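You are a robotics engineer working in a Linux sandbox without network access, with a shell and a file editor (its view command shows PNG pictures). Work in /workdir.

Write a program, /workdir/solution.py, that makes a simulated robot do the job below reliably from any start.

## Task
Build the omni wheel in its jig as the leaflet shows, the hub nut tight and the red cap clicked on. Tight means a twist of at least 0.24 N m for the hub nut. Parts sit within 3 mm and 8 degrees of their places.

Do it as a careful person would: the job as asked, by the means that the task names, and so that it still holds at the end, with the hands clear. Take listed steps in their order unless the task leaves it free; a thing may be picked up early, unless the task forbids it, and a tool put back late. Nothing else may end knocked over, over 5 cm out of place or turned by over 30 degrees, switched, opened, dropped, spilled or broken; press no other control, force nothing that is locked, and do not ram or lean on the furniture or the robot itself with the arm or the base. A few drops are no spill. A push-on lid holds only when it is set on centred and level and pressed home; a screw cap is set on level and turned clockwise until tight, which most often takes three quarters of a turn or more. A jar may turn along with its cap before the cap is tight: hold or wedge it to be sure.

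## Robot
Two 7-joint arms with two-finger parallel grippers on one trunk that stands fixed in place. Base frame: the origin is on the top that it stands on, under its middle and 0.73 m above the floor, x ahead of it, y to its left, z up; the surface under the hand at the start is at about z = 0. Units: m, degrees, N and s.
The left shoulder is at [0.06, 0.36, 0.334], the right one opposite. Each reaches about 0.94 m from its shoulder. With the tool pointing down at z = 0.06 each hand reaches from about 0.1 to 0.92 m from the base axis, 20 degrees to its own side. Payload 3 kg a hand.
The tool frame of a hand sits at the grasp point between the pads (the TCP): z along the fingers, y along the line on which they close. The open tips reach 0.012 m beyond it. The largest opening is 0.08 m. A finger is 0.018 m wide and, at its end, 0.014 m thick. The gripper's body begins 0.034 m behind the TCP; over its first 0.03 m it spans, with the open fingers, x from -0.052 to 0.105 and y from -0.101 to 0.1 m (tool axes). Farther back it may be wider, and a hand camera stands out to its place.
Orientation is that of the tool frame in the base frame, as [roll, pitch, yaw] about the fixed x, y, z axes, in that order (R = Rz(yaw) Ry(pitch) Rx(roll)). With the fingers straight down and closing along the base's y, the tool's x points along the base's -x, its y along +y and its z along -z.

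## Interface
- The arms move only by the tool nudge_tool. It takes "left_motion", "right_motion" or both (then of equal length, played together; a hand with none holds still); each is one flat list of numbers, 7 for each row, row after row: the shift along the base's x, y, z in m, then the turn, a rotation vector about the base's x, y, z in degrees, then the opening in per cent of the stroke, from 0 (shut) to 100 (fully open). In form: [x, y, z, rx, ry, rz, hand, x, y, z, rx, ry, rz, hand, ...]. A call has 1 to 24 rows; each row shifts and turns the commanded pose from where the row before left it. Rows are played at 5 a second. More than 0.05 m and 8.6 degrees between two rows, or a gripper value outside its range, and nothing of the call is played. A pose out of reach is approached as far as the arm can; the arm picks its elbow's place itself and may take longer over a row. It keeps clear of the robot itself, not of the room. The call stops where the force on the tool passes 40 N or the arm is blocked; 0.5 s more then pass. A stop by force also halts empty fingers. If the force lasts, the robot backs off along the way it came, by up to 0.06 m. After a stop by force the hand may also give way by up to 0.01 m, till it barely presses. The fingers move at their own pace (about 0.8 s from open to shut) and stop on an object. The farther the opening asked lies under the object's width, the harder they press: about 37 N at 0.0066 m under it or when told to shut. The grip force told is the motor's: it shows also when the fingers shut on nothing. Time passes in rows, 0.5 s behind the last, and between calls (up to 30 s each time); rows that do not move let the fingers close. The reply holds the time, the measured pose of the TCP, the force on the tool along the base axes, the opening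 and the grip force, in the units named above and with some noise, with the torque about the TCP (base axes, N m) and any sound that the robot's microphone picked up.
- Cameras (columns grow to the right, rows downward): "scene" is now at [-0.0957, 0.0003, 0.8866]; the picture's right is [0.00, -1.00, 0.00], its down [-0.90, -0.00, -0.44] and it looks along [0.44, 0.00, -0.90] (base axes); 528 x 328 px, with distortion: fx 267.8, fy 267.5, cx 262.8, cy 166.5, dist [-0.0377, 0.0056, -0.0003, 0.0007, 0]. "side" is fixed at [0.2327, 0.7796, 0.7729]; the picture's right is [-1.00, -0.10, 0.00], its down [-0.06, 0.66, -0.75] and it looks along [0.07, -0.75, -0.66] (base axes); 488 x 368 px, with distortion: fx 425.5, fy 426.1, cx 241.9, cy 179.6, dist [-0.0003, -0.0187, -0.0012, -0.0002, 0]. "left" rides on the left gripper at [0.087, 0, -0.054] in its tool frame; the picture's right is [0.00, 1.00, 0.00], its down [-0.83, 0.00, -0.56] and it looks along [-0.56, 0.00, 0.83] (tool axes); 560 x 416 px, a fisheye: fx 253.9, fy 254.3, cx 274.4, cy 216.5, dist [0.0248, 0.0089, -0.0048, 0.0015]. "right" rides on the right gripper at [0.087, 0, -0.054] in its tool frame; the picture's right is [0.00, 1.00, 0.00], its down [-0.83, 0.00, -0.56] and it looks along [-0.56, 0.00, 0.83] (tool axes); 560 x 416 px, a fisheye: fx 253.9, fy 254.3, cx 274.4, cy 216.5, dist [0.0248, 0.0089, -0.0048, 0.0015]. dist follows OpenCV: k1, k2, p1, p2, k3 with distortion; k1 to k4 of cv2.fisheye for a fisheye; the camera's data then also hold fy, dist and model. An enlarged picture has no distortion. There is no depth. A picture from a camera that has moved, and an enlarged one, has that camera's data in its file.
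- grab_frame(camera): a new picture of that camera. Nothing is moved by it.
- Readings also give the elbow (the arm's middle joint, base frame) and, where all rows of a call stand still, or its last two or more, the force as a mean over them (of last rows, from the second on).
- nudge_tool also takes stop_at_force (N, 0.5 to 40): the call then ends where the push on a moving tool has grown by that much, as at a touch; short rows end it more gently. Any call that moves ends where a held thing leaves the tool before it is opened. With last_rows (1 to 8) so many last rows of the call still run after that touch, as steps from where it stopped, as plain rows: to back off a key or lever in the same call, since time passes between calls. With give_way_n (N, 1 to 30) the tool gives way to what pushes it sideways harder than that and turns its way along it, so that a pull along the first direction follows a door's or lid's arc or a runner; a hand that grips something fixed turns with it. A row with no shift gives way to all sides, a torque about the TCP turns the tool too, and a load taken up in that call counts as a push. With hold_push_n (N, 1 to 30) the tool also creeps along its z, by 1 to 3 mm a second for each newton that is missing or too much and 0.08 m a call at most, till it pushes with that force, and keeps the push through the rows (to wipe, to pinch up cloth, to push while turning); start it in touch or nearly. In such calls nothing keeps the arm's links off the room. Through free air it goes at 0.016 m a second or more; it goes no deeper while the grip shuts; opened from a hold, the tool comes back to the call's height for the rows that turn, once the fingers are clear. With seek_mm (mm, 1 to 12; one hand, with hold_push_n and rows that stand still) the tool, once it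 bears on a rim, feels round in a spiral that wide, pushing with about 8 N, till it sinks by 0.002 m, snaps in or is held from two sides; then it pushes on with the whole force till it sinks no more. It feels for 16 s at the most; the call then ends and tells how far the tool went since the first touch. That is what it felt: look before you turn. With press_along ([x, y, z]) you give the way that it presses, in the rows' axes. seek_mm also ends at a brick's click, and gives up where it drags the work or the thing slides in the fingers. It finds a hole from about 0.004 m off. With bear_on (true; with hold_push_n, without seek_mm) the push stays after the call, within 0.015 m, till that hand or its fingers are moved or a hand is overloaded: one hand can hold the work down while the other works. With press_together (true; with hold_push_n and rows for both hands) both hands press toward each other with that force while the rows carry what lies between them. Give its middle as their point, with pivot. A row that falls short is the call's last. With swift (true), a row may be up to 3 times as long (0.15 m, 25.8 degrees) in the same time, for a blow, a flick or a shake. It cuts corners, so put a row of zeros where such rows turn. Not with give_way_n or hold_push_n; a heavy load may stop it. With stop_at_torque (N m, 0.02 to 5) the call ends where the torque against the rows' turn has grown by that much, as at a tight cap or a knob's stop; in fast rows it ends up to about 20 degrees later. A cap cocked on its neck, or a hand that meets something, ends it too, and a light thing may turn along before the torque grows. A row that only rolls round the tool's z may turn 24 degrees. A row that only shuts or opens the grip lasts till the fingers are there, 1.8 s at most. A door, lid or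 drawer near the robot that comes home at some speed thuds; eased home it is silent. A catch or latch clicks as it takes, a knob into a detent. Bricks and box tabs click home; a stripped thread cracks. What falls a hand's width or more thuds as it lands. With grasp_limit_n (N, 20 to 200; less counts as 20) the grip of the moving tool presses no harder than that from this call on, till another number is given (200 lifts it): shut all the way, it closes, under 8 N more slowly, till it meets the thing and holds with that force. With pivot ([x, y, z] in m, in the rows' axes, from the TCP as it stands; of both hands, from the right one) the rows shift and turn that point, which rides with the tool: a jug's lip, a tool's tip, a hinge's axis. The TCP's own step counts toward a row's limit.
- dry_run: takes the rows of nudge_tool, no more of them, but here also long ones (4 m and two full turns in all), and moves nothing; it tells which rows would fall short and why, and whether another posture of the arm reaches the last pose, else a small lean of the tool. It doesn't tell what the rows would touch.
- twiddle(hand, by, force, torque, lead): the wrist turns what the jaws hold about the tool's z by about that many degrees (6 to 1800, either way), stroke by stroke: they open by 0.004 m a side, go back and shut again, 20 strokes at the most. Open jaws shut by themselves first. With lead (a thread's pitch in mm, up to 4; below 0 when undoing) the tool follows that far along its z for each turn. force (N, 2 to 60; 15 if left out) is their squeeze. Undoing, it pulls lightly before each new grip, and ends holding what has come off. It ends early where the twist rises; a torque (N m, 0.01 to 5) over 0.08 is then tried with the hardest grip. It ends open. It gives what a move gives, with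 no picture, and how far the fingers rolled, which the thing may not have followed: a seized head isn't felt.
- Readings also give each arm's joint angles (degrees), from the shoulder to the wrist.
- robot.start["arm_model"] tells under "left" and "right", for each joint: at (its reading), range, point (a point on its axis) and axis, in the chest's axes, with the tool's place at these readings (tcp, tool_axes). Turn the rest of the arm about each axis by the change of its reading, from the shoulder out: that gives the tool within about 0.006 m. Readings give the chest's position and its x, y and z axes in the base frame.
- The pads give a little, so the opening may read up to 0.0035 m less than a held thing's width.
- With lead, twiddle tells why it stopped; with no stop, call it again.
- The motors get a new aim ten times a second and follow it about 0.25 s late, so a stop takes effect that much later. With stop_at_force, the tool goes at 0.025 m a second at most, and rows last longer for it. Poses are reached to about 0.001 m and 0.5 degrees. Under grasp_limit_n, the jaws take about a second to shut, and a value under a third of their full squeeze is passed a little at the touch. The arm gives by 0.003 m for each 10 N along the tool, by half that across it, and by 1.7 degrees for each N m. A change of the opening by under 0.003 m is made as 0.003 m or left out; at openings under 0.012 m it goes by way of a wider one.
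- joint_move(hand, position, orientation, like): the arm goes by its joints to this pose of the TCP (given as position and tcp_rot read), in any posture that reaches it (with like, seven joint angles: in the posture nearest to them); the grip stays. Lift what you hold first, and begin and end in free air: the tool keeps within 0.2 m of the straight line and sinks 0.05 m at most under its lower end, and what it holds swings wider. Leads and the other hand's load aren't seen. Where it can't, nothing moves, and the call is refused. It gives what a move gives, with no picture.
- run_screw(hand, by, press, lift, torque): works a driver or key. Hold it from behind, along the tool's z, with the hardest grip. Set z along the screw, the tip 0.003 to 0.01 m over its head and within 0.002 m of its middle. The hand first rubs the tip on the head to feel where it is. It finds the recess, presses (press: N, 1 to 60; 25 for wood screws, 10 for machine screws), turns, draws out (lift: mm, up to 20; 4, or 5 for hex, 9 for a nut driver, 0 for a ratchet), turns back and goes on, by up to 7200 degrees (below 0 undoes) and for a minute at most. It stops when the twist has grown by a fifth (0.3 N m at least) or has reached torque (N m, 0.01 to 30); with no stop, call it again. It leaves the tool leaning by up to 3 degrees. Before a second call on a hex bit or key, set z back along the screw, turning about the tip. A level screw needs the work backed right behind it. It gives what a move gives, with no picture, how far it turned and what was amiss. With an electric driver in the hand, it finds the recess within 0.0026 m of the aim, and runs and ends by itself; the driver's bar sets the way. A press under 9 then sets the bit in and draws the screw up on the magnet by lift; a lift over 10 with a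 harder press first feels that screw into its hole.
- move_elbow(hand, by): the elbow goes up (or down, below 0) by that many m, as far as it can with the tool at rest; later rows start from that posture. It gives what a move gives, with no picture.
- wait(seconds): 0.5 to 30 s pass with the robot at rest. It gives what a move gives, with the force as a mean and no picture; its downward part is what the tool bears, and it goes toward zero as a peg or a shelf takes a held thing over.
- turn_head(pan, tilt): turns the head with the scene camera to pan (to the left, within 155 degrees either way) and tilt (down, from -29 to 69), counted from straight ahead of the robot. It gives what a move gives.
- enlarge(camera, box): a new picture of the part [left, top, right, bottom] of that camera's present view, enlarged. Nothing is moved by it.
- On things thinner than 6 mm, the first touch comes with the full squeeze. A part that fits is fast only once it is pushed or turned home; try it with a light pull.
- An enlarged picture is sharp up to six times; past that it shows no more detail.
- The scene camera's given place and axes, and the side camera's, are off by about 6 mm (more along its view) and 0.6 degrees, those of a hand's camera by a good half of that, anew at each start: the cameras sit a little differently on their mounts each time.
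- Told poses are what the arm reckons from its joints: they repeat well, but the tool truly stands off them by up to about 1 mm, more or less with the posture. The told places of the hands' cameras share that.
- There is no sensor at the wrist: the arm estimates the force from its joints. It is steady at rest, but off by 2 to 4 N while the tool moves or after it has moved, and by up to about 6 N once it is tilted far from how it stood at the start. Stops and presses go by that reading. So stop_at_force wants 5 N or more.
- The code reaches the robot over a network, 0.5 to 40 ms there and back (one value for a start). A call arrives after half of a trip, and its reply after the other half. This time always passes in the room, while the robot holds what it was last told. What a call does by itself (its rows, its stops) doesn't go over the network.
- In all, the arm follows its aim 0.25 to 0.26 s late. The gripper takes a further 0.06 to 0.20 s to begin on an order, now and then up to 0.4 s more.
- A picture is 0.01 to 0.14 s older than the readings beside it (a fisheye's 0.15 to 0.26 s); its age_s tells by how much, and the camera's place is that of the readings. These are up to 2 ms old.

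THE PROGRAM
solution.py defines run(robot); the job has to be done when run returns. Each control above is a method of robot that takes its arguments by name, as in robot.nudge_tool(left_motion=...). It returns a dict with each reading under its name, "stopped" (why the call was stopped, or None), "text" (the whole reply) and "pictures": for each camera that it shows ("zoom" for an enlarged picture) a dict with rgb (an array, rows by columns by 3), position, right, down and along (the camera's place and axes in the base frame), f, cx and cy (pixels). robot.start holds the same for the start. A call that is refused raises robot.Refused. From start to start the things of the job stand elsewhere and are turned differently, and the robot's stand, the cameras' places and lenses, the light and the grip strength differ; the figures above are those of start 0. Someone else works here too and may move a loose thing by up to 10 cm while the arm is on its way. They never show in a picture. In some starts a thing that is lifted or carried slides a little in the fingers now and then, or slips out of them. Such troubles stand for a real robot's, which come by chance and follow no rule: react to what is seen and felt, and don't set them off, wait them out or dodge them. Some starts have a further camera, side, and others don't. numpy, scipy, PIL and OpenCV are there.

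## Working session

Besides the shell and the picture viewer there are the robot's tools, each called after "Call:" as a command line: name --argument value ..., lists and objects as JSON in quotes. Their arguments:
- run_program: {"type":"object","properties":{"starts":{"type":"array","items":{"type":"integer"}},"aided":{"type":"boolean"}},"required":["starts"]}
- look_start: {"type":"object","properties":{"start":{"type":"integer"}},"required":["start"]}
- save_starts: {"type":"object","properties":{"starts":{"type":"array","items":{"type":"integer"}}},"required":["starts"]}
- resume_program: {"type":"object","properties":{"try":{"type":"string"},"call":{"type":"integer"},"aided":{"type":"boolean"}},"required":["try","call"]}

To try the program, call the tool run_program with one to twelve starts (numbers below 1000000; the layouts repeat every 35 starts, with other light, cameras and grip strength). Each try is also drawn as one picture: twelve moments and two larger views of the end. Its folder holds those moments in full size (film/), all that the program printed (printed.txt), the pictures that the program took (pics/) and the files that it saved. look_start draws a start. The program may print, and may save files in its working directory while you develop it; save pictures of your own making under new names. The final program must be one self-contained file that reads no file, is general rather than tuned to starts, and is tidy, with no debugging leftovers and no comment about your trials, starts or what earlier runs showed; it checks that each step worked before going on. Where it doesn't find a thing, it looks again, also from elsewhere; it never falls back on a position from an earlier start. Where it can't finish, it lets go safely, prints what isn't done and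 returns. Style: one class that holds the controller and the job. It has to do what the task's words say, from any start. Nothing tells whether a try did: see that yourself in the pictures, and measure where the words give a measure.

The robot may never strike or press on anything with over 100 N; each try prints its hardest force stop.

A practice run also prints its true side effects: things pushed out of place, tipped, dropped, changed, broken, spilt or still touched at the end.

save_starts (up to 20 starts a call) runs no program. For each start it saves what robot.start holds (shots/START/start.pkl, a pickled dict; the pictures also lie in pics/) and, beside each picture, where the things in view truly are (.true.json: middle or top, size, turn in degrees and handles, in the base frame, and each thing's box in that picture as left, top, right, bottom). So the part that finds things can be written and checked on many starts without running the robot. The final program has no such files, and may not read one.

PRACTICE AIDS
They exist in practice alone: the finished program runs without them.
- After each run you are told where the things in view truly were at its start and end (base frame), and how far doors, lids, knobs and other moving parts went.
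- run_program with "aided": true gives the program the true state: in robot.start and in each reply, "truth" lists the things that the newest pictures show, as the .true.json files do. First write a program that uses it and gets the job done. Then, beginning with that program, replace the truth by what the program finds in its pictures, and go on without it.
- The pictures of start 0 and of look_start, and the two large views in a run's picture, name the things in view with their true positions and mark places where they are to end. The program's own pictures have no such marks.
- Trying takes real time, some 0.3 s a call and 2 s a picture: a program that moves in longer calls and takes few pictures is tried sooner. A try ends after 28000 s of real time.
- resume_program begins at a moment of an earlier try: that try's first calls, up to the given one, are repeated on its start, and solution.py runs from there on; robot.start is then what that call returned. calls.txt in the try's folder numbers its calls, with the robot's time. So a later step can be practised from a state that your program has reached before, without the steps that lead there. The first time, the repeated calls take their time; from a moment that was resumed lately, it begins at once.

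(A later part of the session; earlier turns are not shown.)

```bash
cd /workdir && cat src/f_job.py | sed -n 1,420p
```

```text
# ------------------------------------------------------------------ the job

class WheelBuilder:
    """Finds the parts and puts them together in the jig, each with the hand that reaches it best.
    A step that cannot be done raises RuntimeError."""

    def __init__(self, robot):
        self.robot, self.state, self.settled = robot, robot.start, True
        self.random = np.random.default_rng(0)
        self.things, self.to_do = make_things(), make_steps()
        self.scene_error = pose()
        self.barred, self.table, self.rack_may_move = [], None, True
        self.clicks, self.twist = 0, 0.0
        self.arms = {}
        import os, json; self.drops = json.load(open("/workdir/tmp/drop.json")) if os.path.exists("/workdir/tmp/drop.json") else {}  #DBG
        if robot.start["time"] > 0: return  #DBG
        for hand in HANDS:
            lens = robot.start["pictures"][hand]
            self.arms[hand] = Record(lens=lens, mount=inverse(self.tool(hand)) @ told_camera(lens), twist=np.zeros(6),
                                     aim=self.tool(hand), opening=STROKE, load=None)

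    def log(self, *words):  #DBG
        def show(w):  #DBG
            if isinstance(w, np.ndarray) and w.shape == (4, 4):  #DBG
                e = Rotation.from_matrix(w[:3, :3]).as_euler("xyz", degrees=True)  #DBG
                return "(%.1f %.1f %.1f | %.1f %.1f %.1f)" % (*(w[:3, 3] / MM), *e)  #DBG
            if isinstance(w, np.ndarray):  #DBG
                return "[" + " ".join(("%.1f" % x).replace(".0", "") for x in w.ravel()) + "]"  #DBG
            return "%.2f" % w if isinstance(w, (float, np.floating)) else str(w)  #DBG
        with open("log.txt", "a") as f:  #DBG
            print("%6.1f" % self.state["time"], *map(show, words), file=f)  #DBG

    def dump(self, k):  #DBG
        import pickle  #DBG
        self.act("wait", seconds=0.5); import resource; self.log("dump", k, "rss", resource.getrusage(0).ru_maxrss >> 10)  #DBG
        pickle.dump(dict(k=k, arms=self.arms, scene_error=self.scene_error, ground=self.table, twist=self.twist, things={t.name: (t.pose, t.slot, t.fixed) for t in self.things.values()}), open("state_%.1f.pkl" % self.state["time"], "wb"))  #DBG

    def resume(self):  #DBG
        import pickle, glob  #DBG
        if self.arms: return 0  #DBG
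        d = pickle.load(open(sorted(glob.glob("/workdir/runs/*/state_%.1f.pkl" % self.state["time"]))[-1], "rb"))  #DBG
        self.arms, self.scene_error, self.table = d["arms"], d["scene_error"], d["ground"]  #DBG
        for n, (p, s, f) in d["things"].items(): t = self.things[n]; t.pose, t.slot, t.fixed, t.belief = p, s if s is None else min(SLOTS, key=lambda x: apart(x, s)), f, 1  #DBG
        self.twist = d.get("twist", 0)  #DBG
        for hand in HANDS: self.arms[hand].aim = self.tool(hand)  #DBG
        for n in self.drops.get("astray", []): self.things[n].astray = True  #DBG
        return d["k"] or 1e-9 and -1  #DBG

    def sketch(self, picture, shape, place, others, name):  #DBG
        self.count = getattr(self, "count", 0) + 1  #DBG
        im = np.clip(picture.lens["rgb"][:, :, ::-1] * (120 / max(np.median(picture.lens["rgb"]), 60)), 0, 255).astype(np.uint8).copy()  #DBG
        for p in edges_in(picture, shape, place, others)[0][::2]:  #DBG
            cv2.circle(im, tuple(np.rint(p * 8).astype(int).tolist()), 8, (0, 255, 0), -1, cv2.LINE_AA, 3)  #DBG
        cv2.imwrite("v%03d_%d_%s.jpg" % (self.count, self.state["time"], name.replace(" ", "_")), im)  #DBG

    # -------------------------------------------------------------- readings and moves

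    def tool(self, hand):
        axes = Rotation.from_euler("xyz", self.state[hand + "_tcp_rot"], degrees=True)
        return frame(self.state[hand + "_position"], axes.as_matrix())

    def joints(self, hand):
        return np.array(self.state[hand + "_joint angles"])

    def gap(self, hand):
        return self.state[hand + "_finger_gap"]

    def act(self, control, **arguments):
        """Calls one of the robot's controls; tells whether it ran to its end."""
        self.state, self.settled = getattr(self.robot, control)(**arguments), False
        self.clicks += any(sound in str(self.state.get("heard")) for sound in ("snap", "click"))
        if self.state["stopped"]:  #DBG
            self.log("     stopped:", *[self.tool(h) for h in HANDS if "left the tool" in self.state["stopped"] and self.arms[h].load], str(self.state["stopped"]).replace("the force on the tool changed by as much as was asked; the commanded pose now lies on the row's line, as far along as the tool got", "touch")[:200])  #DBG
        for text in self.state["text"].split("\n"):  #DBG
            if "sound" in text or "heard" in text:  #DBG
                self.log("     SOUND", text, self.state.get("heard"))  #DBG
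        return not self.state["stopped"]

    def settle(self):
        if not self.settled:
            self.act("wait", seconds=0.5)
            self.settled = True

    def rows_to(self, hand, goal, pitch):
        arm = self.arms[hand]
        shift = goal[:3, 3] - arm.aim[:3, 3]
        turn = Rotation.from_matrix(goal[:3, :3] @ arm.aim[:3, :3].T).as_rotvec(degrees=True)
        count = int(max(np.linalg.norm(shift) / pitch, np.linalg.norm(turn) / 6)) + 1
        return np.tile(np.r_[shift / count, turn / count, 100 * arm.opening / STROKE], (count, 1))

    def can_glide(self, hand, goal):
        text = self.robot.dry_run(**{hand + "_motion": self.rows_to(hand, goal, 0.02).ravel().tolist()})["text"]
        if "every row is in reach" not in text:  #DBG
            self.log("     dry run:", text[:300])  #DBG
        return "every row is in reach" in text

    def glide(self, hand, goal, pitch=0.02, **options):
        """Moves the tool along a straight line; tells whether it got to the end."""
        arm, rows = self.arms[hand], self.rows_to(hand, goal, pitch)
        done = all(self.act("nudge_tool", **{hand + "_motion": rows[k:k + 24].ravel().tolist()}, **options)
                   for k in range(0, len(rows), 24))
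        here, way = self.tool(hand), unit(goal[:3, 3] - arm.aim[:3, 3])
        give = 0.4 * abs(self.state[hand + "_force"][2]) * done
        arm.aim = goal if done else frame(goal[:3, 3] + way * (way @ (here[:3, 3] - goal[:3, 3])), goal[:3, :3])
        if not is_within(arm.aim, here, spread(3, 3, 4 + give, 3, 3, 3)):
            self.log("     off aim", arm.aim, here, self.state["text"][-200:])  #DBG
            arm.aim, done = here, False
        return done

    def rise(self, hand, height, pitch=0.02):
        return self.glide(hand, raised(self.arms[hand].aim, height), pitch)

    def roll(self, hand, angle):
        """Turns the tool about its z till the arm's last joint stands at about this angle."""
        turn = (angle - self.joints(hand)[6]) * MIRROR[hand][1]
        for _ in range(3):
            self.glide(hand, self.arms[hand].aim @ pose(yaw=turn / 3))

    def set_fingers(self, hand, opening):
        self.arms[hand].opening = opening
        self.glide(hand, self.arms[hand].aim)

    def swing(self, hand, joints):
        """Moves the joints straight to a posture, in pieces; tells whether they got there."""
        start = self.joints(hand)
        count = int(np.abs((joints - start) / [40, 30, 40, 30, 50, 50, 90]).max()) + 1
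        for posture in np.linspace(start, joints, count + 1)[1:]:
            tool = forward(hand, posture)[0]
            try:
                done = self.act("joint_move", hand=hand, position=tool[:3, 3].tolist(), like=posture.tolist(),
                                orientation=Rotation.from_matrix(tool[:3, :3]).as_euler("xyz", degrees=True).tolist())
            except self.robot.Refused:
                import sys; self.log("     refused", hand, start, posture, sys.exc_info()[1])  #DBG
                return False
            self.arms[hand].aim = tool if done else self.tool(hand)
            if not done:
                self.check_load(hand)
                return False
        if np.abs(self.joints(hand) - joints).max() > 10:  #DBG
            self.log("     other posture", hand, joints, self.joints(hand))  #DBG
        return True

    def follow_route(self, hand, joints):
        """Takes an arm to a posture by a clear way; tells whether it got there. Right beside the
        robot's own body the hand goes straight up and down, as the joints cannot be swung there."""
        height, goal = self.clear_above(hand, self.joints(hand))[0], forward(hand, joints)[0]
        if height:
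            self.rise(hand, height)
        height, joints = self.clear_above(hand, joints)
        for detour in range(5):
            route = self.route(hand, joints, detour)
            if len(route) and all(self.swing(hand, posture) for posture in route):
                return not height or self.can_glide(hand, goal) and self.glide(hand, goal, stop_at_force=12)
        self.log("     NO WAY", hand, self.joints(hand), joints)  #DBG
        return False

    def park(self, hands=HANDS):
        for hand in hands:
            if np.abs(self.joints(hand) - PARKED).max() > 8 and not self.follow_route(hand, PARKED):
                raise RuntimeError(f"the {hand} arm cannot get out of the way")

    def travel(self, way):
        """Takes a hand to the start of a way, with the other one parked; tells whether it got there."""
        self.park([hand for hand in HANDS if hand != way.hand])
        arrived = self.follow_route(way.hand, way.joints)
        if not arrived:
            self.barred.append((way.hand, way.tool))
        return arrived

    # -------------------------------------------------------------- keeping clear

    def known(self):
        return [thing for thing in self.things.values() if thing.pose is not None]

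    def clearance(self, hand, joints, gap, near=None):
        """For each posture, the room that the arm has from the robot and from all else. When it is
        at work near some things, the fingers and their load may touch these and the table."""
        tool, centres = forward(hand, joints)
        load, tips = self.arms[hand].load, finger_balls(gap)
        if load is not None:
            tips = np.vstack([tips, np.insert(carry(load.pose, load.part.shape.points[::9]), 3, 0, axis=1)])
        balls = np.vstack([hand_balls(), tips])
        points = balls[:, :3] @ np.swapaxes(tool[:, :3, :3], 1, 2) + tool[:, None, :3, 3]
        own = [between_balls(points, balls[:, 3], centres[:, UPPER], RADII[UPPER]),
               (from_trunk(points) - balls[:, 3]).min(1), (from_trunk(centres[:, FAR]) - RADII[FAR]).min(1)]
        points, radii = np.concatenate([centres[:, OUTER], points], 1), np.r_[RADII[OUTER], balls[:, 3]]
        other = HANDS[hand == "left"]
        other_tool, other_centres = forward(other, self.joints(other) if near is None else PARKED)
        own.append(between_balls(points, radii, np.vstack([other_centres, carry(other_tool, [[0, 0, -0.06]])]),
                                 np.r_[RADII, 0.11]) - 0.02)

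        def least(distances, may_touch):
            return (distances - radii)[:, :-len(tips) if may_touch else None].min(1)

        room = [least(points[..., 2] - 0.02, False) if near is None else least(points[..., 2], True)]
        for thing in self.known():
            local = carry(inverse(thing.pose), points)
            if thing.name == "leaflet":
                room.append(least(np.minimum(thing.shape.distance(local) - 0.015, 0.26 - local[..., 1]), near))
            if (np.linalg.norm(local - thing.shape.middle, axis=-1) - radii).min() < thing.shape.radius + 0.03:
                room.append(least(thing.shape.distance(local), thing.name in (near or ())))
        return np.stack([np.min(own, 0), np.min(room, 0)], 1)

    def clear_above(self, hand, joints):
        """How far a hand has to rise from a posture to be well clear of the robot, and its posture there."""
        heights = np.arange(5) * 0.03
        choice = np.array([posture_above(hand, joints, height) for height in heights])
        best = (np.minimum(self.clearance(hand, choice, self.gap(hand))[:, 0], 14 * MM) - heights / 30).argmax()
        return heights[best], choice[best]

    def route(self, hand, end, detour):
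        """The shortest clear way to a posture by way of others; a detour shuns the plainest ways."""
        start, gap = self.joints(hand), self.gap(hand)
        nodes = [start, end, PARKED]
        for posture in (start, end, (start + end) / 2):
            for level in (0.11, 0.16, 0.22, 0.3, 0.4):
                higher = posture_above(hand, posture, level - forward(hand, posture)[0][2, 3])
                if higher is not posture:
                    nodes.append(posture := higher)
        count = 25 * (1 + detour)
        mixes = self.random.dirichlet([0.7] * 3, count) @ nodes[:3] + self.random.normal(0, 15, (count, 7))
        nodes = np.vstack([nodes, np.clip(mixes, LOWEST + 5, HIGHEST - 5)])
        clear = self.clearance(hand, nodes, gap)
        usable = (clear > (-4 * MM, 15 * MM)).all(1) | (np.arange(len(nodes)) < 3)
        nodes, clear = nodes[usable], clear[usable]
        lengths = np.linalg.norm((nodes[:, None] - nodes) * [1, 1, 1, 1, 0.6, 0.6, 0.3], axis=2) + 10
        lengths *= self.random.uniform(1, 1 + detour, lengths.shape)
        lengths[0, 1] *= not detour
        checked = set()
        while True:
            before, path = dijkstra(lengths, indices=0, return_predecessors=True)[1], [1]
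            while path[0] > 0:
                path.insert(0, before[path[0]])
            if path[0] < 0:
                return []
            legs = [leg for leg in zip(path, path[1:]) if leg not in checked]
            if not legs:
                if len(path) > 2:  #DBG
                    self.log("     via", hand, *[forward(hand, nodes[k])[0] for k in path[1:-1]])  #DBG
                return nodes[path[1:]]
            a, b = legs[0]
            checked.add((a, b))
            along = np.linspace(nodes[a], nodes[b], int(lengths[a, b] / 2) + 2)
            need = np.minimum((5 * MM, 25 * MM), np.minimum(clear[a], clear[b]) - 2 * MM)
            if (self.clearance(hand, along, gap) < need).any():
                lengths[a, b] = lengths[b, a] = 0

    def reach(self, hand, tool, lift=0.0, gap=STROKE, near=()):
        """The best posture from which a hand can go straight down by lift to a pose, or None."""
        if any(hand == other and is_within(tool, place, spread(*[10] * 6)) for other, place in self.barred):
            return None
        ends = []
        for place in (tool, raised(tool, lift)):
            choice = postures(hand, place)
            choice = choice[awkwardness(choice) < 9]
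            if not len(choice):
                return None
            clear = self.clearance(hand, choice, gap, near)
            cost = awkwardness(choice) + 2 * (np.maximum(0, 1 - clear / (15 * MM)) ** 2).sum(1)
            ends.append((choice, np.where((clear > (-14 * MM, 0)).all(1), cost, np.inf)))
        (low, low_cost), (high, high_cost) = ends
        change = np.abs(low[:, None] - high).max(2)
        cost = (low_cost[:, None] + high_cost) / 2 + (change / 35) ** 3 + np.abs(high - self.joints(hand)).sum(1) / 500
        best = np.unravel_index(cost.argmin(), cost.shape)
        return Record(hand=hand, tool=tool, joints=high[best[1]], cost=cost[best]) if cost[best] < 15 else None

    def best_way(self, hand, part, place, grip, lift, near):
        """The best way for a hand to a grip on a part that is at a place, or None."""
        return cheapest([self.reach(hand, likeness @ grip.pose, lift, grip.opening, near)
                         for likeness in likenesses(part.shape, place)])

    def way_to_seat(self, hand, part, grip, step):
        seat = raised(self.things[step.base].pose @ step.seat, part.let_go)
        near = [thing.name for thing in self.known() if thing.fixed]
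        return self.best_way(hand, part, seat, grip, part.hover - part.let_go, near)

    def touching(self, part, place):
        """The names of a part and of the things that it touches at a place."""
        return [part.name] + [thing.name for thing in self.known() if thing.name != "leaflet" and
                              thing.shape.distance(carry(inverse(thing.pose) @ place, part.shape.points)).min() < MM]

    def way_to_part(self, hand, part, grip):
        way = self.best_way(hand, part, part.pose, grip, HOVER, self.touching(part, part.pose))
        if way:
            way.part, way.grip = part, grip
            way.cost += grip.cost
        return way

    # -------------------------------------------------------------- looking

    def view(self, hand):
        arm = self.arms[hand]
        return make_view(arm.lens, twisted(self.tool(hand) @ arm.mount, arm.twist))

    def enlarge(self, camera, box):
        self.settle()
        data = self.robot.enlarge(camera=camera, box=box.tolist())["pictures"]["zoom"]
        if camera == "scene":
            return make_picture(data, self.scene_error @ told_camera(data))
        picture = make_picture(data, twisted(told_camera(data), self.arms[camera].twist))
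        picture.tool = told_camera(data) @ inverse(self.arms[camera].mount)
        return picture

    def blockers(self, hand, name):
        """What may stand between a hand's camera and a thing."""
        tool, load = self.tool(hand), self.arms[hand].load
        others = [(thing.shape, thing.pose) for thing in self.known()
                  if thing.name != name and apart(thing.pose, tool) < 0.13]
        if load is not None and load.part.name != name:
            others.append((load.part.shape, tool @ load.pose))
        return others + [(fingers_shape(self.gap(hand)), tool)]

    def measure(self, hand, thing, prior, span, sigma):
        """Fits a thing in a close-up of the place where it should be."""
        shape, telling = self.shape_of(thing), np.r_[np.ones(4), thing.name not in ROLLERS, thing.shape.period > 0]
        box = box_round(self.view(hand), carry(prior, shape.points), 4 * MM + span[:3].max())
        if box is None:
            raise RuntimeError(f"the {hand} camera does not face the {thing.name}")
        picture = self.enlarge(hand, box)
        others = self.blockers(hand, thing.name)
        seen = max((fit(picture, shape, prior, share * span * telling, sigma * telling, others)
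                    for share in (0, 0.3, 1)), key=lambda seen: seen.score)
        seen.picture = picture
        self.log("   see", thing.name, seen.pose, "off", twist_between(prior, seen.pose) / spread(*[1] * 6), "score", seen.score, "cover", seen.cover)  #DBG
        self.sketch(picture, shape, seen.pose, self.blockers(hand, thing.name), thing.name)  #DBG
        import pickle; pickle.dump(dict(name=thing.name, hand=hand, lens=picture.lens, camera=picture.camera, tool=picture.tool, prior=prior, span=span, sigma=sigma, pose=seen.pose, score=seen.score, gap=self.gap(hand), time=self.state["time"], poses={t.name: t.pose for t in self.known()}, slots=[t.name for t in self.things.values() if t.slot is not None], load=self.arms[hand].load and (self.arms[hand].load.part.name, self.arms[hand].load.pose)), open("m%03d.pkl" % self.count, "wb"))  #DBG
        return seen

    def shape_of(self, thing):
        """What is to be seen of a thing: the rack comes with its rollers."""
        if thing.name != "rack":
            return thing.shape
        rollers = [(part.shape, part.slot) for part in self.things.values() if part.slot is not None]
        return joined([(thing.shape, pose())] + rollers, thing.shape.period)

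    def put(self, thing, place):
        """Notes where a thing is; the rollers in the rack go with it."""
        thing.pose = place if thing.pose is None else nearest_likeness(thing.shape, place, thing.pose)
        for part in self.things.values():
            if thing.name == "rack" and part.slot is not None:
                part.pose = thing.pose @ part.slot

    def plan_view(self, camera, view, low, high, tiles, pitch):
        """A plan of the table between two corners, from enlarged tiles of a camera's view."""
        x, y = np.meshgrid(*np.linspace(low, high, 25).T)
        box = box_round(view, np.stack([x.ravel(), y.ravel(), 0 * x.ravel()], 1), 0.01)
        plan = make_plan([self.enlarge(camera, tile) for tile in tiles_of(box, tiles)],
                         low - 0.05, high + (0.25, 0.1), pitch)
        for hand in HANDS:
            column = np.array([(0, -0.36, 0.03), (0.06, -0.36, 0.03), (0.06, -0.36, 0.12), (0.06, -0.36, 0.22)])
            for centre in np.vstack([column * MIRROR[hand], forward(hand, self.joints(hand))[1]]):
                rule_out(plan, centre + 0.06 * np.vstack([np.eye(3), -np.eye(3)]))
        rule_out(plan, np.array(list(itertools.product((-0.1, 0.06), (-0.03, 0.03), (0, 0.12)))))
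        return plan

    def identify(self, plan, wanted, low, high):
        """Looks for things in a plan view, one after the other; tells which of them remain in doubt."""
        for thing in self.known():
            if thing.name not in wanted and thing.belief > thing.least:
                rule_out(plan, carry(thing.pose, thing.shape.points))
        for thing in (self.things[name] for name in wanted):
            shape = self.shape_of(thing)
            hits = [seen for rest in thing.rests[:None if thing.astray or thing.misses else 1]
                    for seen in hunt(plan, shape, rest, low, high, 6)
                    if (not thing.colours or colour_at(plan, shape, seen.pose) in thing.colours)
                    and sum(apart(seen.pose, miss) < 0.02 for miss in thing.misses) < 2]
            self.log("      hits", thing.name, *["%.2f%s(%.0f %.0f %.0f)" % (s.score, colour_at(plan, shape, s.pose)[0], *(s.pose[:2, 3] / MM), yaw_of(s.pose)) for s in sorted(hits, key=lambda s: -s.score)[:3]])  #DBG
            best = max(hits, key=lambda seen: seen.score, default=None)
            if best and best.score > min(thing.least, thing.belief):
                self.put(thing, best.pose)
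                thing.belief = best.score
                if best.score > thing.least:
                    rule_out(plan, carry(thing.pose, shape.points))
        cv2.imwrite("plan_%d.jpg" % self.state["time"], np.clip(plan.lens["rgb"][:, :, ::-1] * (0.8 + 0.5 * plan.open[..., None]), 0, 255).astype(np.uint8))  #DBG
        return [name for name in wanted if self.things[name].belief <= self.things[name].least]

    def survey(self, wanted):
        """Looks over the whole table with the head's camera; tells what remains in doubt."""
        self.park()
        self.act("turn_head", pan=0, tilt=64)
        self.settle()
        data = self.robot.grab_frame(camera="scene")["pictures"]["scene"]
        view = make_view(data, self.scene_error @ told_camera(data))
        plan = self.plan_view("scene", view, TABLE_LOW, TABLE_HIGH, 3, 1.25 * MM)
        return self.identify(plan, wanted, TABLE_LOW, TABLE_HIGH)

    def look_round(self, wanted):
        """Looks with the hands' cameras where the arms' columns hide the table from the head."""
        for hand in HANDS:
            y = -0.52 * MIRROR[hand][1]
            way = wanted and self.reach(hand, pose(0.36, y, 0.32, 180) @ DOWN)
            if way and self.travel(way):
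                low, high = np.array([-0.08, y - 0.2]), np.array([0.5, y + 0.2])
                wanted = self.identify(self.plan_view(hand, self.view(hand), low, high, 2, MM), wanted, low, high)
        return wanted

    def look_near(self, thing, points):
        """Looks down round points of the table with a hand's camera till a thing is seen; tells whether it is."""
        for point in map(np.array, points):
            cameras = [pose(*point, 0.3, yaw) @ DOWN @ pose(pitch=-20) for yaw in range(0, 360, 45)]
            way = cheapest([self.reach(hand, camera @ pose(*-self.arms[hand].mount[:3, 3]))
                            for hand in HANDS for camera in cameras])
            if way and self.travel(way):
                plan = self.plan_view(way.hand, self.view(way.hand), point - 0.16, point + 0.16, 2, MM)
                if not self.identify(plan, [thing.name], point - 0.15, point + 0.15):
                    return True
        return False

    def search_again(self, thing):
        """Looks for a thing that is not where it was: near by if it fell, then for all the loose
        things anew, and at last all over the table from close up."""
        thing.belief, thing.pose = NO_BELIEF, None
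        last_place = [miss[:2, 3] for miss in thing.misses[:1]]
        if thing.astray and self.look_near(thing, last_place):
            return
        wanted = [other.name for other in self.things.values() if not other.fixed and other.slot is None]
        wanted.sort(key=lambda name: name != thing.name or len(thing.misses) < 3)
        if thing.name in self.survey(wanted) and self.look_round([thing.name]):
            self.look_near(thing, last_place + TABLE_GRID)
        if thing.pose is None:
```

```bash
cd /workdir && cat src/f_job.py | sed -n 420,700p
```

```text
        if thing.pose is None:
            raise RuntimeError(f"the {thing.name} is nowhere to be seen")

    def calibrate(self, hand):
        """Finds how a hand's camera sits on its mount by looking at the jig from all sides;
        returns the jig's pose."""
        arm, jig = self.arms[hand], self.things["jig"]
        away = unit((jig.pose[:3, 3] - SHOULDER * MIRROR[hand])[:2])
        for shift in (0, 0.04, 0.08):
            over = pose(*(jig.pose[:2, 3] + shift * away), 0.14, yaw_of(jig.pose))
            ways = [self.reach(hand, over @ pose(yaw=yaw) @ DOWN) for yaw in range(0, 360, 45)]
            ways = sorted((way for way in ways if way and way.cost < 6), key=lambda way: way.joints[6])
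            if len(ways) >= 4:
                break
        sightings, guess = [], jig.pose
        for k in sorted({round(share * (len(ways) - 1)) for share in np.linspace(0, 1, 4) if ways}):
            if not self.travel(ways[k]):
                continue
            doubt = 14 if sightings else 28
            seen = self.measure(hand, jig, guess, spread(doubt, doubt, 18, 0, 0, 3), spread(20, 20, 12, 0.6, 0.6, 3))
            if seen.score > 0.4:
                sightings.append((seen.picture.camera, inverse(seen.picture.camera) @ seen.pose, seen.information))
                guess = pose(*seen.pose[:2, 3], 0, yaw_of(seen.pose))
        if len(sightings) < 2:
            raise RuntimeError("the jig was not seen from near by")
        arm.twist, place, agreeing = solve_mount(sightings, guess)
        if agreeing < 2:
            raise RuntimeError(f"the {hand} camera's views of the jig do not agree")
        self.log("calibrated", hand, arm.twist / spread(*[1] * 6), place)  #DBG
        return place

    def take_stock(self):
        """Finds all the things, and sets the head's camera right by what the hands see of the jig."""
        self.survey([name for name in self.things if name not in ROLLERS])
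        for thing in (self.things["leaflet"], self.things["jig"]):
            if thing.belief <= thing.least:
                self.search_again(thing)
            thing.fixed = True
        for hand in HANDS:
            correction = self.calibrate(hand) @ inverse(self.things["jig"].pose)
            self.scene_error = correction @ self.scene_error
            for thing in self.known():
                thing.pose = correction @ thing.pose
        self.look_round([thing.name for thing in self.things.values()
                         if thing.belief <= thing.least and thing.slot is None and not thing.fixed])
        points = np.vstack([carry(thing.pose, thing.shape.points) for thing in self.known()]
                           + [(0.06, -0.45, 0), (0.06, 0.45, 0)])
        self.table = cv2.convexHull(points[points[:, 2] < 0.03, :2].astype(np.float32))

    # -------------------------------------------------------------- picking

    def ways_for(self, step, parts):
        """The ways to parts for a step: with grips that lead on to the seat, or else with movers."""
        ways = []
        for hand, grip in itertools.product(HANDS, parts[0].grips):
            onward = self.way_to_seat(hand, parts[0], grip, step)
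            for way in filter(None, [self.way_to_part(hand, part, grip) for part in parts if onward]):
                way.cost, way.is_final = way.cost + onward.cost, True
                ways.append(way)
        if least_cost(ways) > 7:
            for hand, part, grip in itertools.product(HANDS, parts, parts[0].movers):
                if way := self.way_to_part(hand, part, grip):
                    way.cost, way.is_final = way.cost + 5 + 2 * part.moves, False
                    ways.append(way)
        return ways

    def choose(self, step):
        """The best way to a part for this step, or None if a guess at its place has to be dropped."""
        parts = [self.things[name] for name in step.parts if not self.things[name].fixed]
        parts = [part for part in parts if part.astray] or parts
        for part in parts:
            if part.pose is None:
                self.search_again(part if part.slot is None else self.things["rack"])
        ways = self.ways_for(step, parts)
        if least_cost(ways) > 7.5 and self.rack_may_move and all(part.slot is not None for part in parts):
            self.shift_rack(step, parts)
            ways = self.ways_for(step, parts)
        if not ways:
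            if parts[0].slot is not None or parts[0].belief > parts[0].least:
                raise RuntimeError("no hand reaches the part")
            parts[0].misses, parts[0].pose = parts[0].misses + [parts[0].pose] * 2, None
        return cheapest(ways)

    def best_shift(self, step, rollers):
        """The small shift of the rack, if any, after which its rollers are easiest to reach."""
        rack = self.things["rack"]
        start, rim = rack.pose, carry(rack.pose, rack.shape.points * (1, 1, 0.2))
        others = [thing for thing in self.known() if thing is not rack and thing.slot is None]
        options = []
        for shift in RACK_SHIFT * spin(2, np.arange(0, 360, 30))[..., 0]:
            swept = np.vstack([rim + share * shift for share in (0.4, 0.7, 1)])
            if room_at(swept, others).min() > 4 * MM and from_trunk(swept).min() > from_trunk(rim).min(initial=0.01):
                self.put(rack, pose(*shift) @ start)
                cost = sum(least_cost(self.ways_for(step, [roller])) for roller in rollers)
                options.append(Record(shift=pose(*shift), cost=cost))
        self.put(rack, start)
        return cheapest(options).shift if options else None

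    def shift_rack(self, step, rollers):
        """Takes the rack by its inner rails and draws it a little aside, once at the most."""
        rack = self.things["rack"]
        for _ in range(4):
            ways = [self.way_to_part(hand, rack, grip) for hand in HANDS for grip in rack.movers]
            shift, way = self.best_shift(step, rollers), cheapest(ways)
            self.log("shift rack", shift, way and way.cost)  #DBG
            if shift is None or way is None:
                return
            if self.grasp(way) is not None:
                held = inverse(self.tool(way.hand)) @ rack.pose
                self.glide(way.hand, shift @ self.arms[way.hand].aim, 4 * MM, stop_at_force=15)
                self.put(rack, self.tool(way.hand) @ held)
                self.rack_may_move, self.barred = False, []
                self.set_fingers(way.hand, way.grip.opening)
                self.rise(way.hand, HOVER)
                return

    def measure_at_rest(self, hand, thing, prior, across, turn):
        """Measures a thing that may be so many millimetres and degrees off its place on the table.
        One that has fallen may be farther off, and may lie aslant on something."""
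        span, sigma = (across, 0, 0, turn), (max(across, 4), 0.5, 0.1, max(turn, 4))
        if thing.astray:
            span, sigma = (max(across, 10), 5, 12, turn + 4), (max(across, 10), 3, 10, turn + 4)
        return self.measure(hand, thing, prior, table_spread(prior, *span), table_spread(prior, *sigma))

    def spot(self, hand, part):
        """Measures a part from above, after the rack if it lies there; tells whether it is there."""
        doubt = 12, 8
        for thing in ([] if part.slot is None else [self.things["rack"]]) + [part]:
            seen = self.measure_at_rest(hand, thing, thing.pose, *doubt)
            if seen.score < 0.45:
                thing.misses.append(thing.pose)
                if len(thing.misses) > 1:
                    thing.slot = None
                if thing.slot is None:
                    self.search_again(thing)
                else:
                    thing.astray = True
                return False
            self.put(thing, seen.pose)
            thing.belief, doubt = 1.0, (2, 2)
        return True

    def grasp(self, way):
        """Shuts the fingers on a thing; returns its pose, or None if they are not on it."""
        hand, part, grip = way.hand, way.part, way.grip
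        self.log("pick", part.name, hand, way.tool, way.joints, way.cost)  #DBG
        if not self.travel(way):
            return None
        self.set_fingers(hand, grip.opening)
        if not self.spot(hand, part):
            return None
        place = nearest_likeness(part.shape, part.pose, way.tool @ inverse(grip.pose))
        tool = place @ grip.pose
        if not self.reach(hand, tool, HOVER, grip.opening, self.touching(part, place)):
            return None
        self.glide(hand, raised(tool, HOVER))
        if not (self.can_glide(hand, tool) and self.glide(hand, tool, stop_at_force=9)):
            self.barred.append((hand, tool))
            self.glide(hand, raised(tool, HOVER))
            return None
        seen = self.measure_at_rest(hand, part, place, 4, 4)
        if seen.score > 0.4:
            centred = seen.pose @ grip.pose
            centred[2, 3] = centred[2, 3] if part.astray else tool[2, 3]
            if not is_within(centred, self.tool(hand), spread(1, 0.7, 3, 4, 4, 1.5)):
                self.glide(hand, centred, stop_at_force=9)
            self.set_fingers(hand, 0)
            self.log("   gap", self.gap(hand) / MM, self.state[hand + "_gripper_force"])  #DBG
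            if -4.5 * MM < self.gap(hand) - grip.width < 2.5 * MM:
                return place
            self.set_fingers(hand, grip.opening)
        self.glide(hand, raised(tool, HOVER))
        return None

    def pick(self, way):
        """Takes a part from the table; tells whether it is in the hand."""
        hand, part, place = way.hand, way.part, self.grasp(way)
        if place is not None:
            self.arms[hand].load = Record(part=part, grip=way.grip, pose=inverse(way.grip.pose), gap=self.gap(hand),
                                          origin=place, slot=part.slot)
            part.pose, part.slot, part.astray, part.misses = None, None, False, []
            self.rise(hand, 10 * MM, 3 * MM)
            self.rise(hand, HOVER - 10 * MM)
            self.test_drop(hand, part)  #DBG
        return self.check_load(hand)

    def test_drop(self, hand, part):  #DBG
        key = part.name.split()[0] if part.name in ROLLERS else part.name  #DBG
        if self.drops.get(key, 0) > 0 and self.check_load(hand):  #DBG
            self.drops[key] -= 1; arm = self.arms[hand]  #DBG
            rng = np.random.default_rng(int(self.tool(hand)[0, 3] * 1e5)); side = rng.uniform(-1, 1, 2) * self.drops.get("sway", 0) * MM  #DBG
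            if key == "hub": self.glide(hand, raised(arm.aim, -0.03) @ pose(pitch=self.drops.get("tilt", 0) * rng.choice([-1, 1])))  #DBG
            rows = [[*side, 0, 0, 0, 0, 100 * arm.load.grip.opening / STROKE]] * 3 + [[*-side, 0, 0, 0, 0, 100 * arm.load.grip.opening / STROKE]] * 3  #DBG
            self.act("nudge_tool", **{hand + "_motion": np.ravel(rows).tolist()}); self.rise(hand, 0.04 * (key == "hub")); self.set_fingers(hand, 0); self.act("wait", seconds=1)  #DBG
            self.log("TEST DROP", part.name)  #DBG

    def check_load(self, hand):
        """Tells whether the hand still holds a part; if that fell, notes where it should have landed."""
        arm, load = self.arms[hand], self.arms[hand].load
        if load is not None and self.gap(hand) < load.gap - 6 * MM:
            self.log("LOST", arm.load.part.name, self.tool(hand)); cv2.imwrite("lost_%d_%s.jpg" % (self.state["time"], arm.load.part.name.replace(" ", "_")), self.robot.grab_frame(camera=hand)["pictures"][hand]["rgb"][:, :, ::-1])  #DBG
            part, place = load.part, self.tool(hand) @ load.pose
            is_back = apart(place, load.origin) < 0.015
            part.pose, part.slot = (load.origin, load.slot) if is_back else (self.landing(part, place), None)
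            part.astray, arm.load = True, None
        return arm.load is not None

    def landing(self, part, place):
        """Where a part comes to rest, on the table or on another thing, if it sinks from a place."""
        lowest = pose(*place[:2, 3], 0, yaw_of(place)) @ part.rests[0]
        for height in np.arange(0.12, 0, -2 * MM):
            if len(self.touching(part, raised(lowest, height))) > 1:
                return raised(lowest, height)
        return lowest

    def free_places(self, part, near):
        """Where a part may be laid, the best first, as poses and slots: the rack's empty slots for a
        roller, and places among the things on the table where it would lie clear of all."""
        for slot in SLOTS * (part.name in ROLLERS):
            if not any(thing.slot is slot for thing in self.things.values()):
                yield self.things["rack"].pose @ slot, slot
        x, y = np.meshgrid(np.arange(0.16, 0.62, 0.02), np.arange(-0.5, 0.51, 0.02))
        spots = np.stack([x.ravel(), y.ravel(), 0 * x.ravel()], 1)
        room = np.min([room_at(spots, self.known()), from_trunk(spots) - 0.05,
                       room_at(spots, [self.things["leaflet"]]) - 0.05], 0)
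        radii = [np.hypot(*carry(rest, part.shape.points)[:, :2].T).max() for rest in part.rests]
        merit = np.minimum(room - radii[0], 0.05) - 0.08 * np.linalg.norm(spots - near, axis=1)
        for k, (rest, radius) in itertools.product(np.argsort(-merit)[::2], zip(part.rests, radii)):
            if room[k] > radius + 0.012 and cv2.pointPolygonTest(self.table, spots[k, :2], True) > radius:
                for yaw in (0, 45) if is_upright(rest) else self.random.uniform(0, 360, 2):
                    yield pose(*spots[k, :2], 0, yaw) @ rest, None

    def way_to_free_place(self, hand):
        """A way to lay the part in the hand where it can be taken with a proper grip, or else stood up."""
        load, part, ways = self.arms[hand].load, self.arms[hand].load.part, []
        onward = np.array([least_cost([self.way_to_seat(other, part, grip, self.to_do[0]) for grip in part.grips])
                           for other in HANDS])
        for place, slot in self.free_places(part, self.tool(hand)[:3, 3]):
            near = self.touching(part, place)
            if way := self.best_way(hand, part, place, load.grip, HOVER, near):
                grips, tolls = (part.grips[:1], onward - onward.min()) if is_upright(place) else (part.righters, 8)
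                again = np.array([least_cost([self.best_way(other, part, place, grip, HOVER, near) for grip in grips])
                                  for other in HANDS])
                way.place, way.slot, way.cost = place, slot, max(way.cost - 1.5, (again + tolls).min())
                ways.append(way)
                if way.cost < 2.5 or len(ways) > 40:
                    break
        if not ways:
            raise RuntimeError(f"there is no free place for the {part.name}")
        self.log("set down", load.part.name, cheapest(ways).place, cheapest(ways).joints, cheapest(ways).cost)  #DBG
        return cheapest(ways)

    def set_down(self, hand):
        """Lays the part in the hand in a free place."""
        load, way = self.arms[hand].load, self.way_to_free_place(hand)
        while not self.travel(way) and self.check_load(hand):
            way = self.way_to_free_place(hand)
        part, place, slot = load.part, way.place, way.slot
        self.look_at_load(hand)
        if self.check_load(hand):
            if slot is None:
                place = nearest_likeness(part.shape, place, self.tool(hand) @ load.pose)
                self.glide(hand, raised(place, 20 * MM) @ inverse(load.pose), stop_at_force=9)
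                self.glide(hand, raised(place, -5 * MM) @ inverse(load.pose), 2 * MM, stop_at_force=6)
            else:
                place = self.look_at_seat(hand, Record(base="rack", seat=slot))
                self.lower(hand, place, 0)
        if self.check_load(hand):
            self.let_go(hand)
            part.pose, part.slot, part.moves = place, slot, part.moves + 1
        self.glide(hand, raised(way.tool, HOVER))

    # -------------------------------------------------------------- fitting

    def look_at_load(self, hand):
        """Measures how the part sits in the hand; tells whether it is there, as far as can be seen."""
        if not self.check_load(hand):
            return False
        load = self.arms[hand].load
        slide = 10 - 8.5 * np.abs(load.grip.pose[:3, 1]) ** 4
        seen = self.measure(hand, load.part, self.tool(hand) @ load.pose,
```

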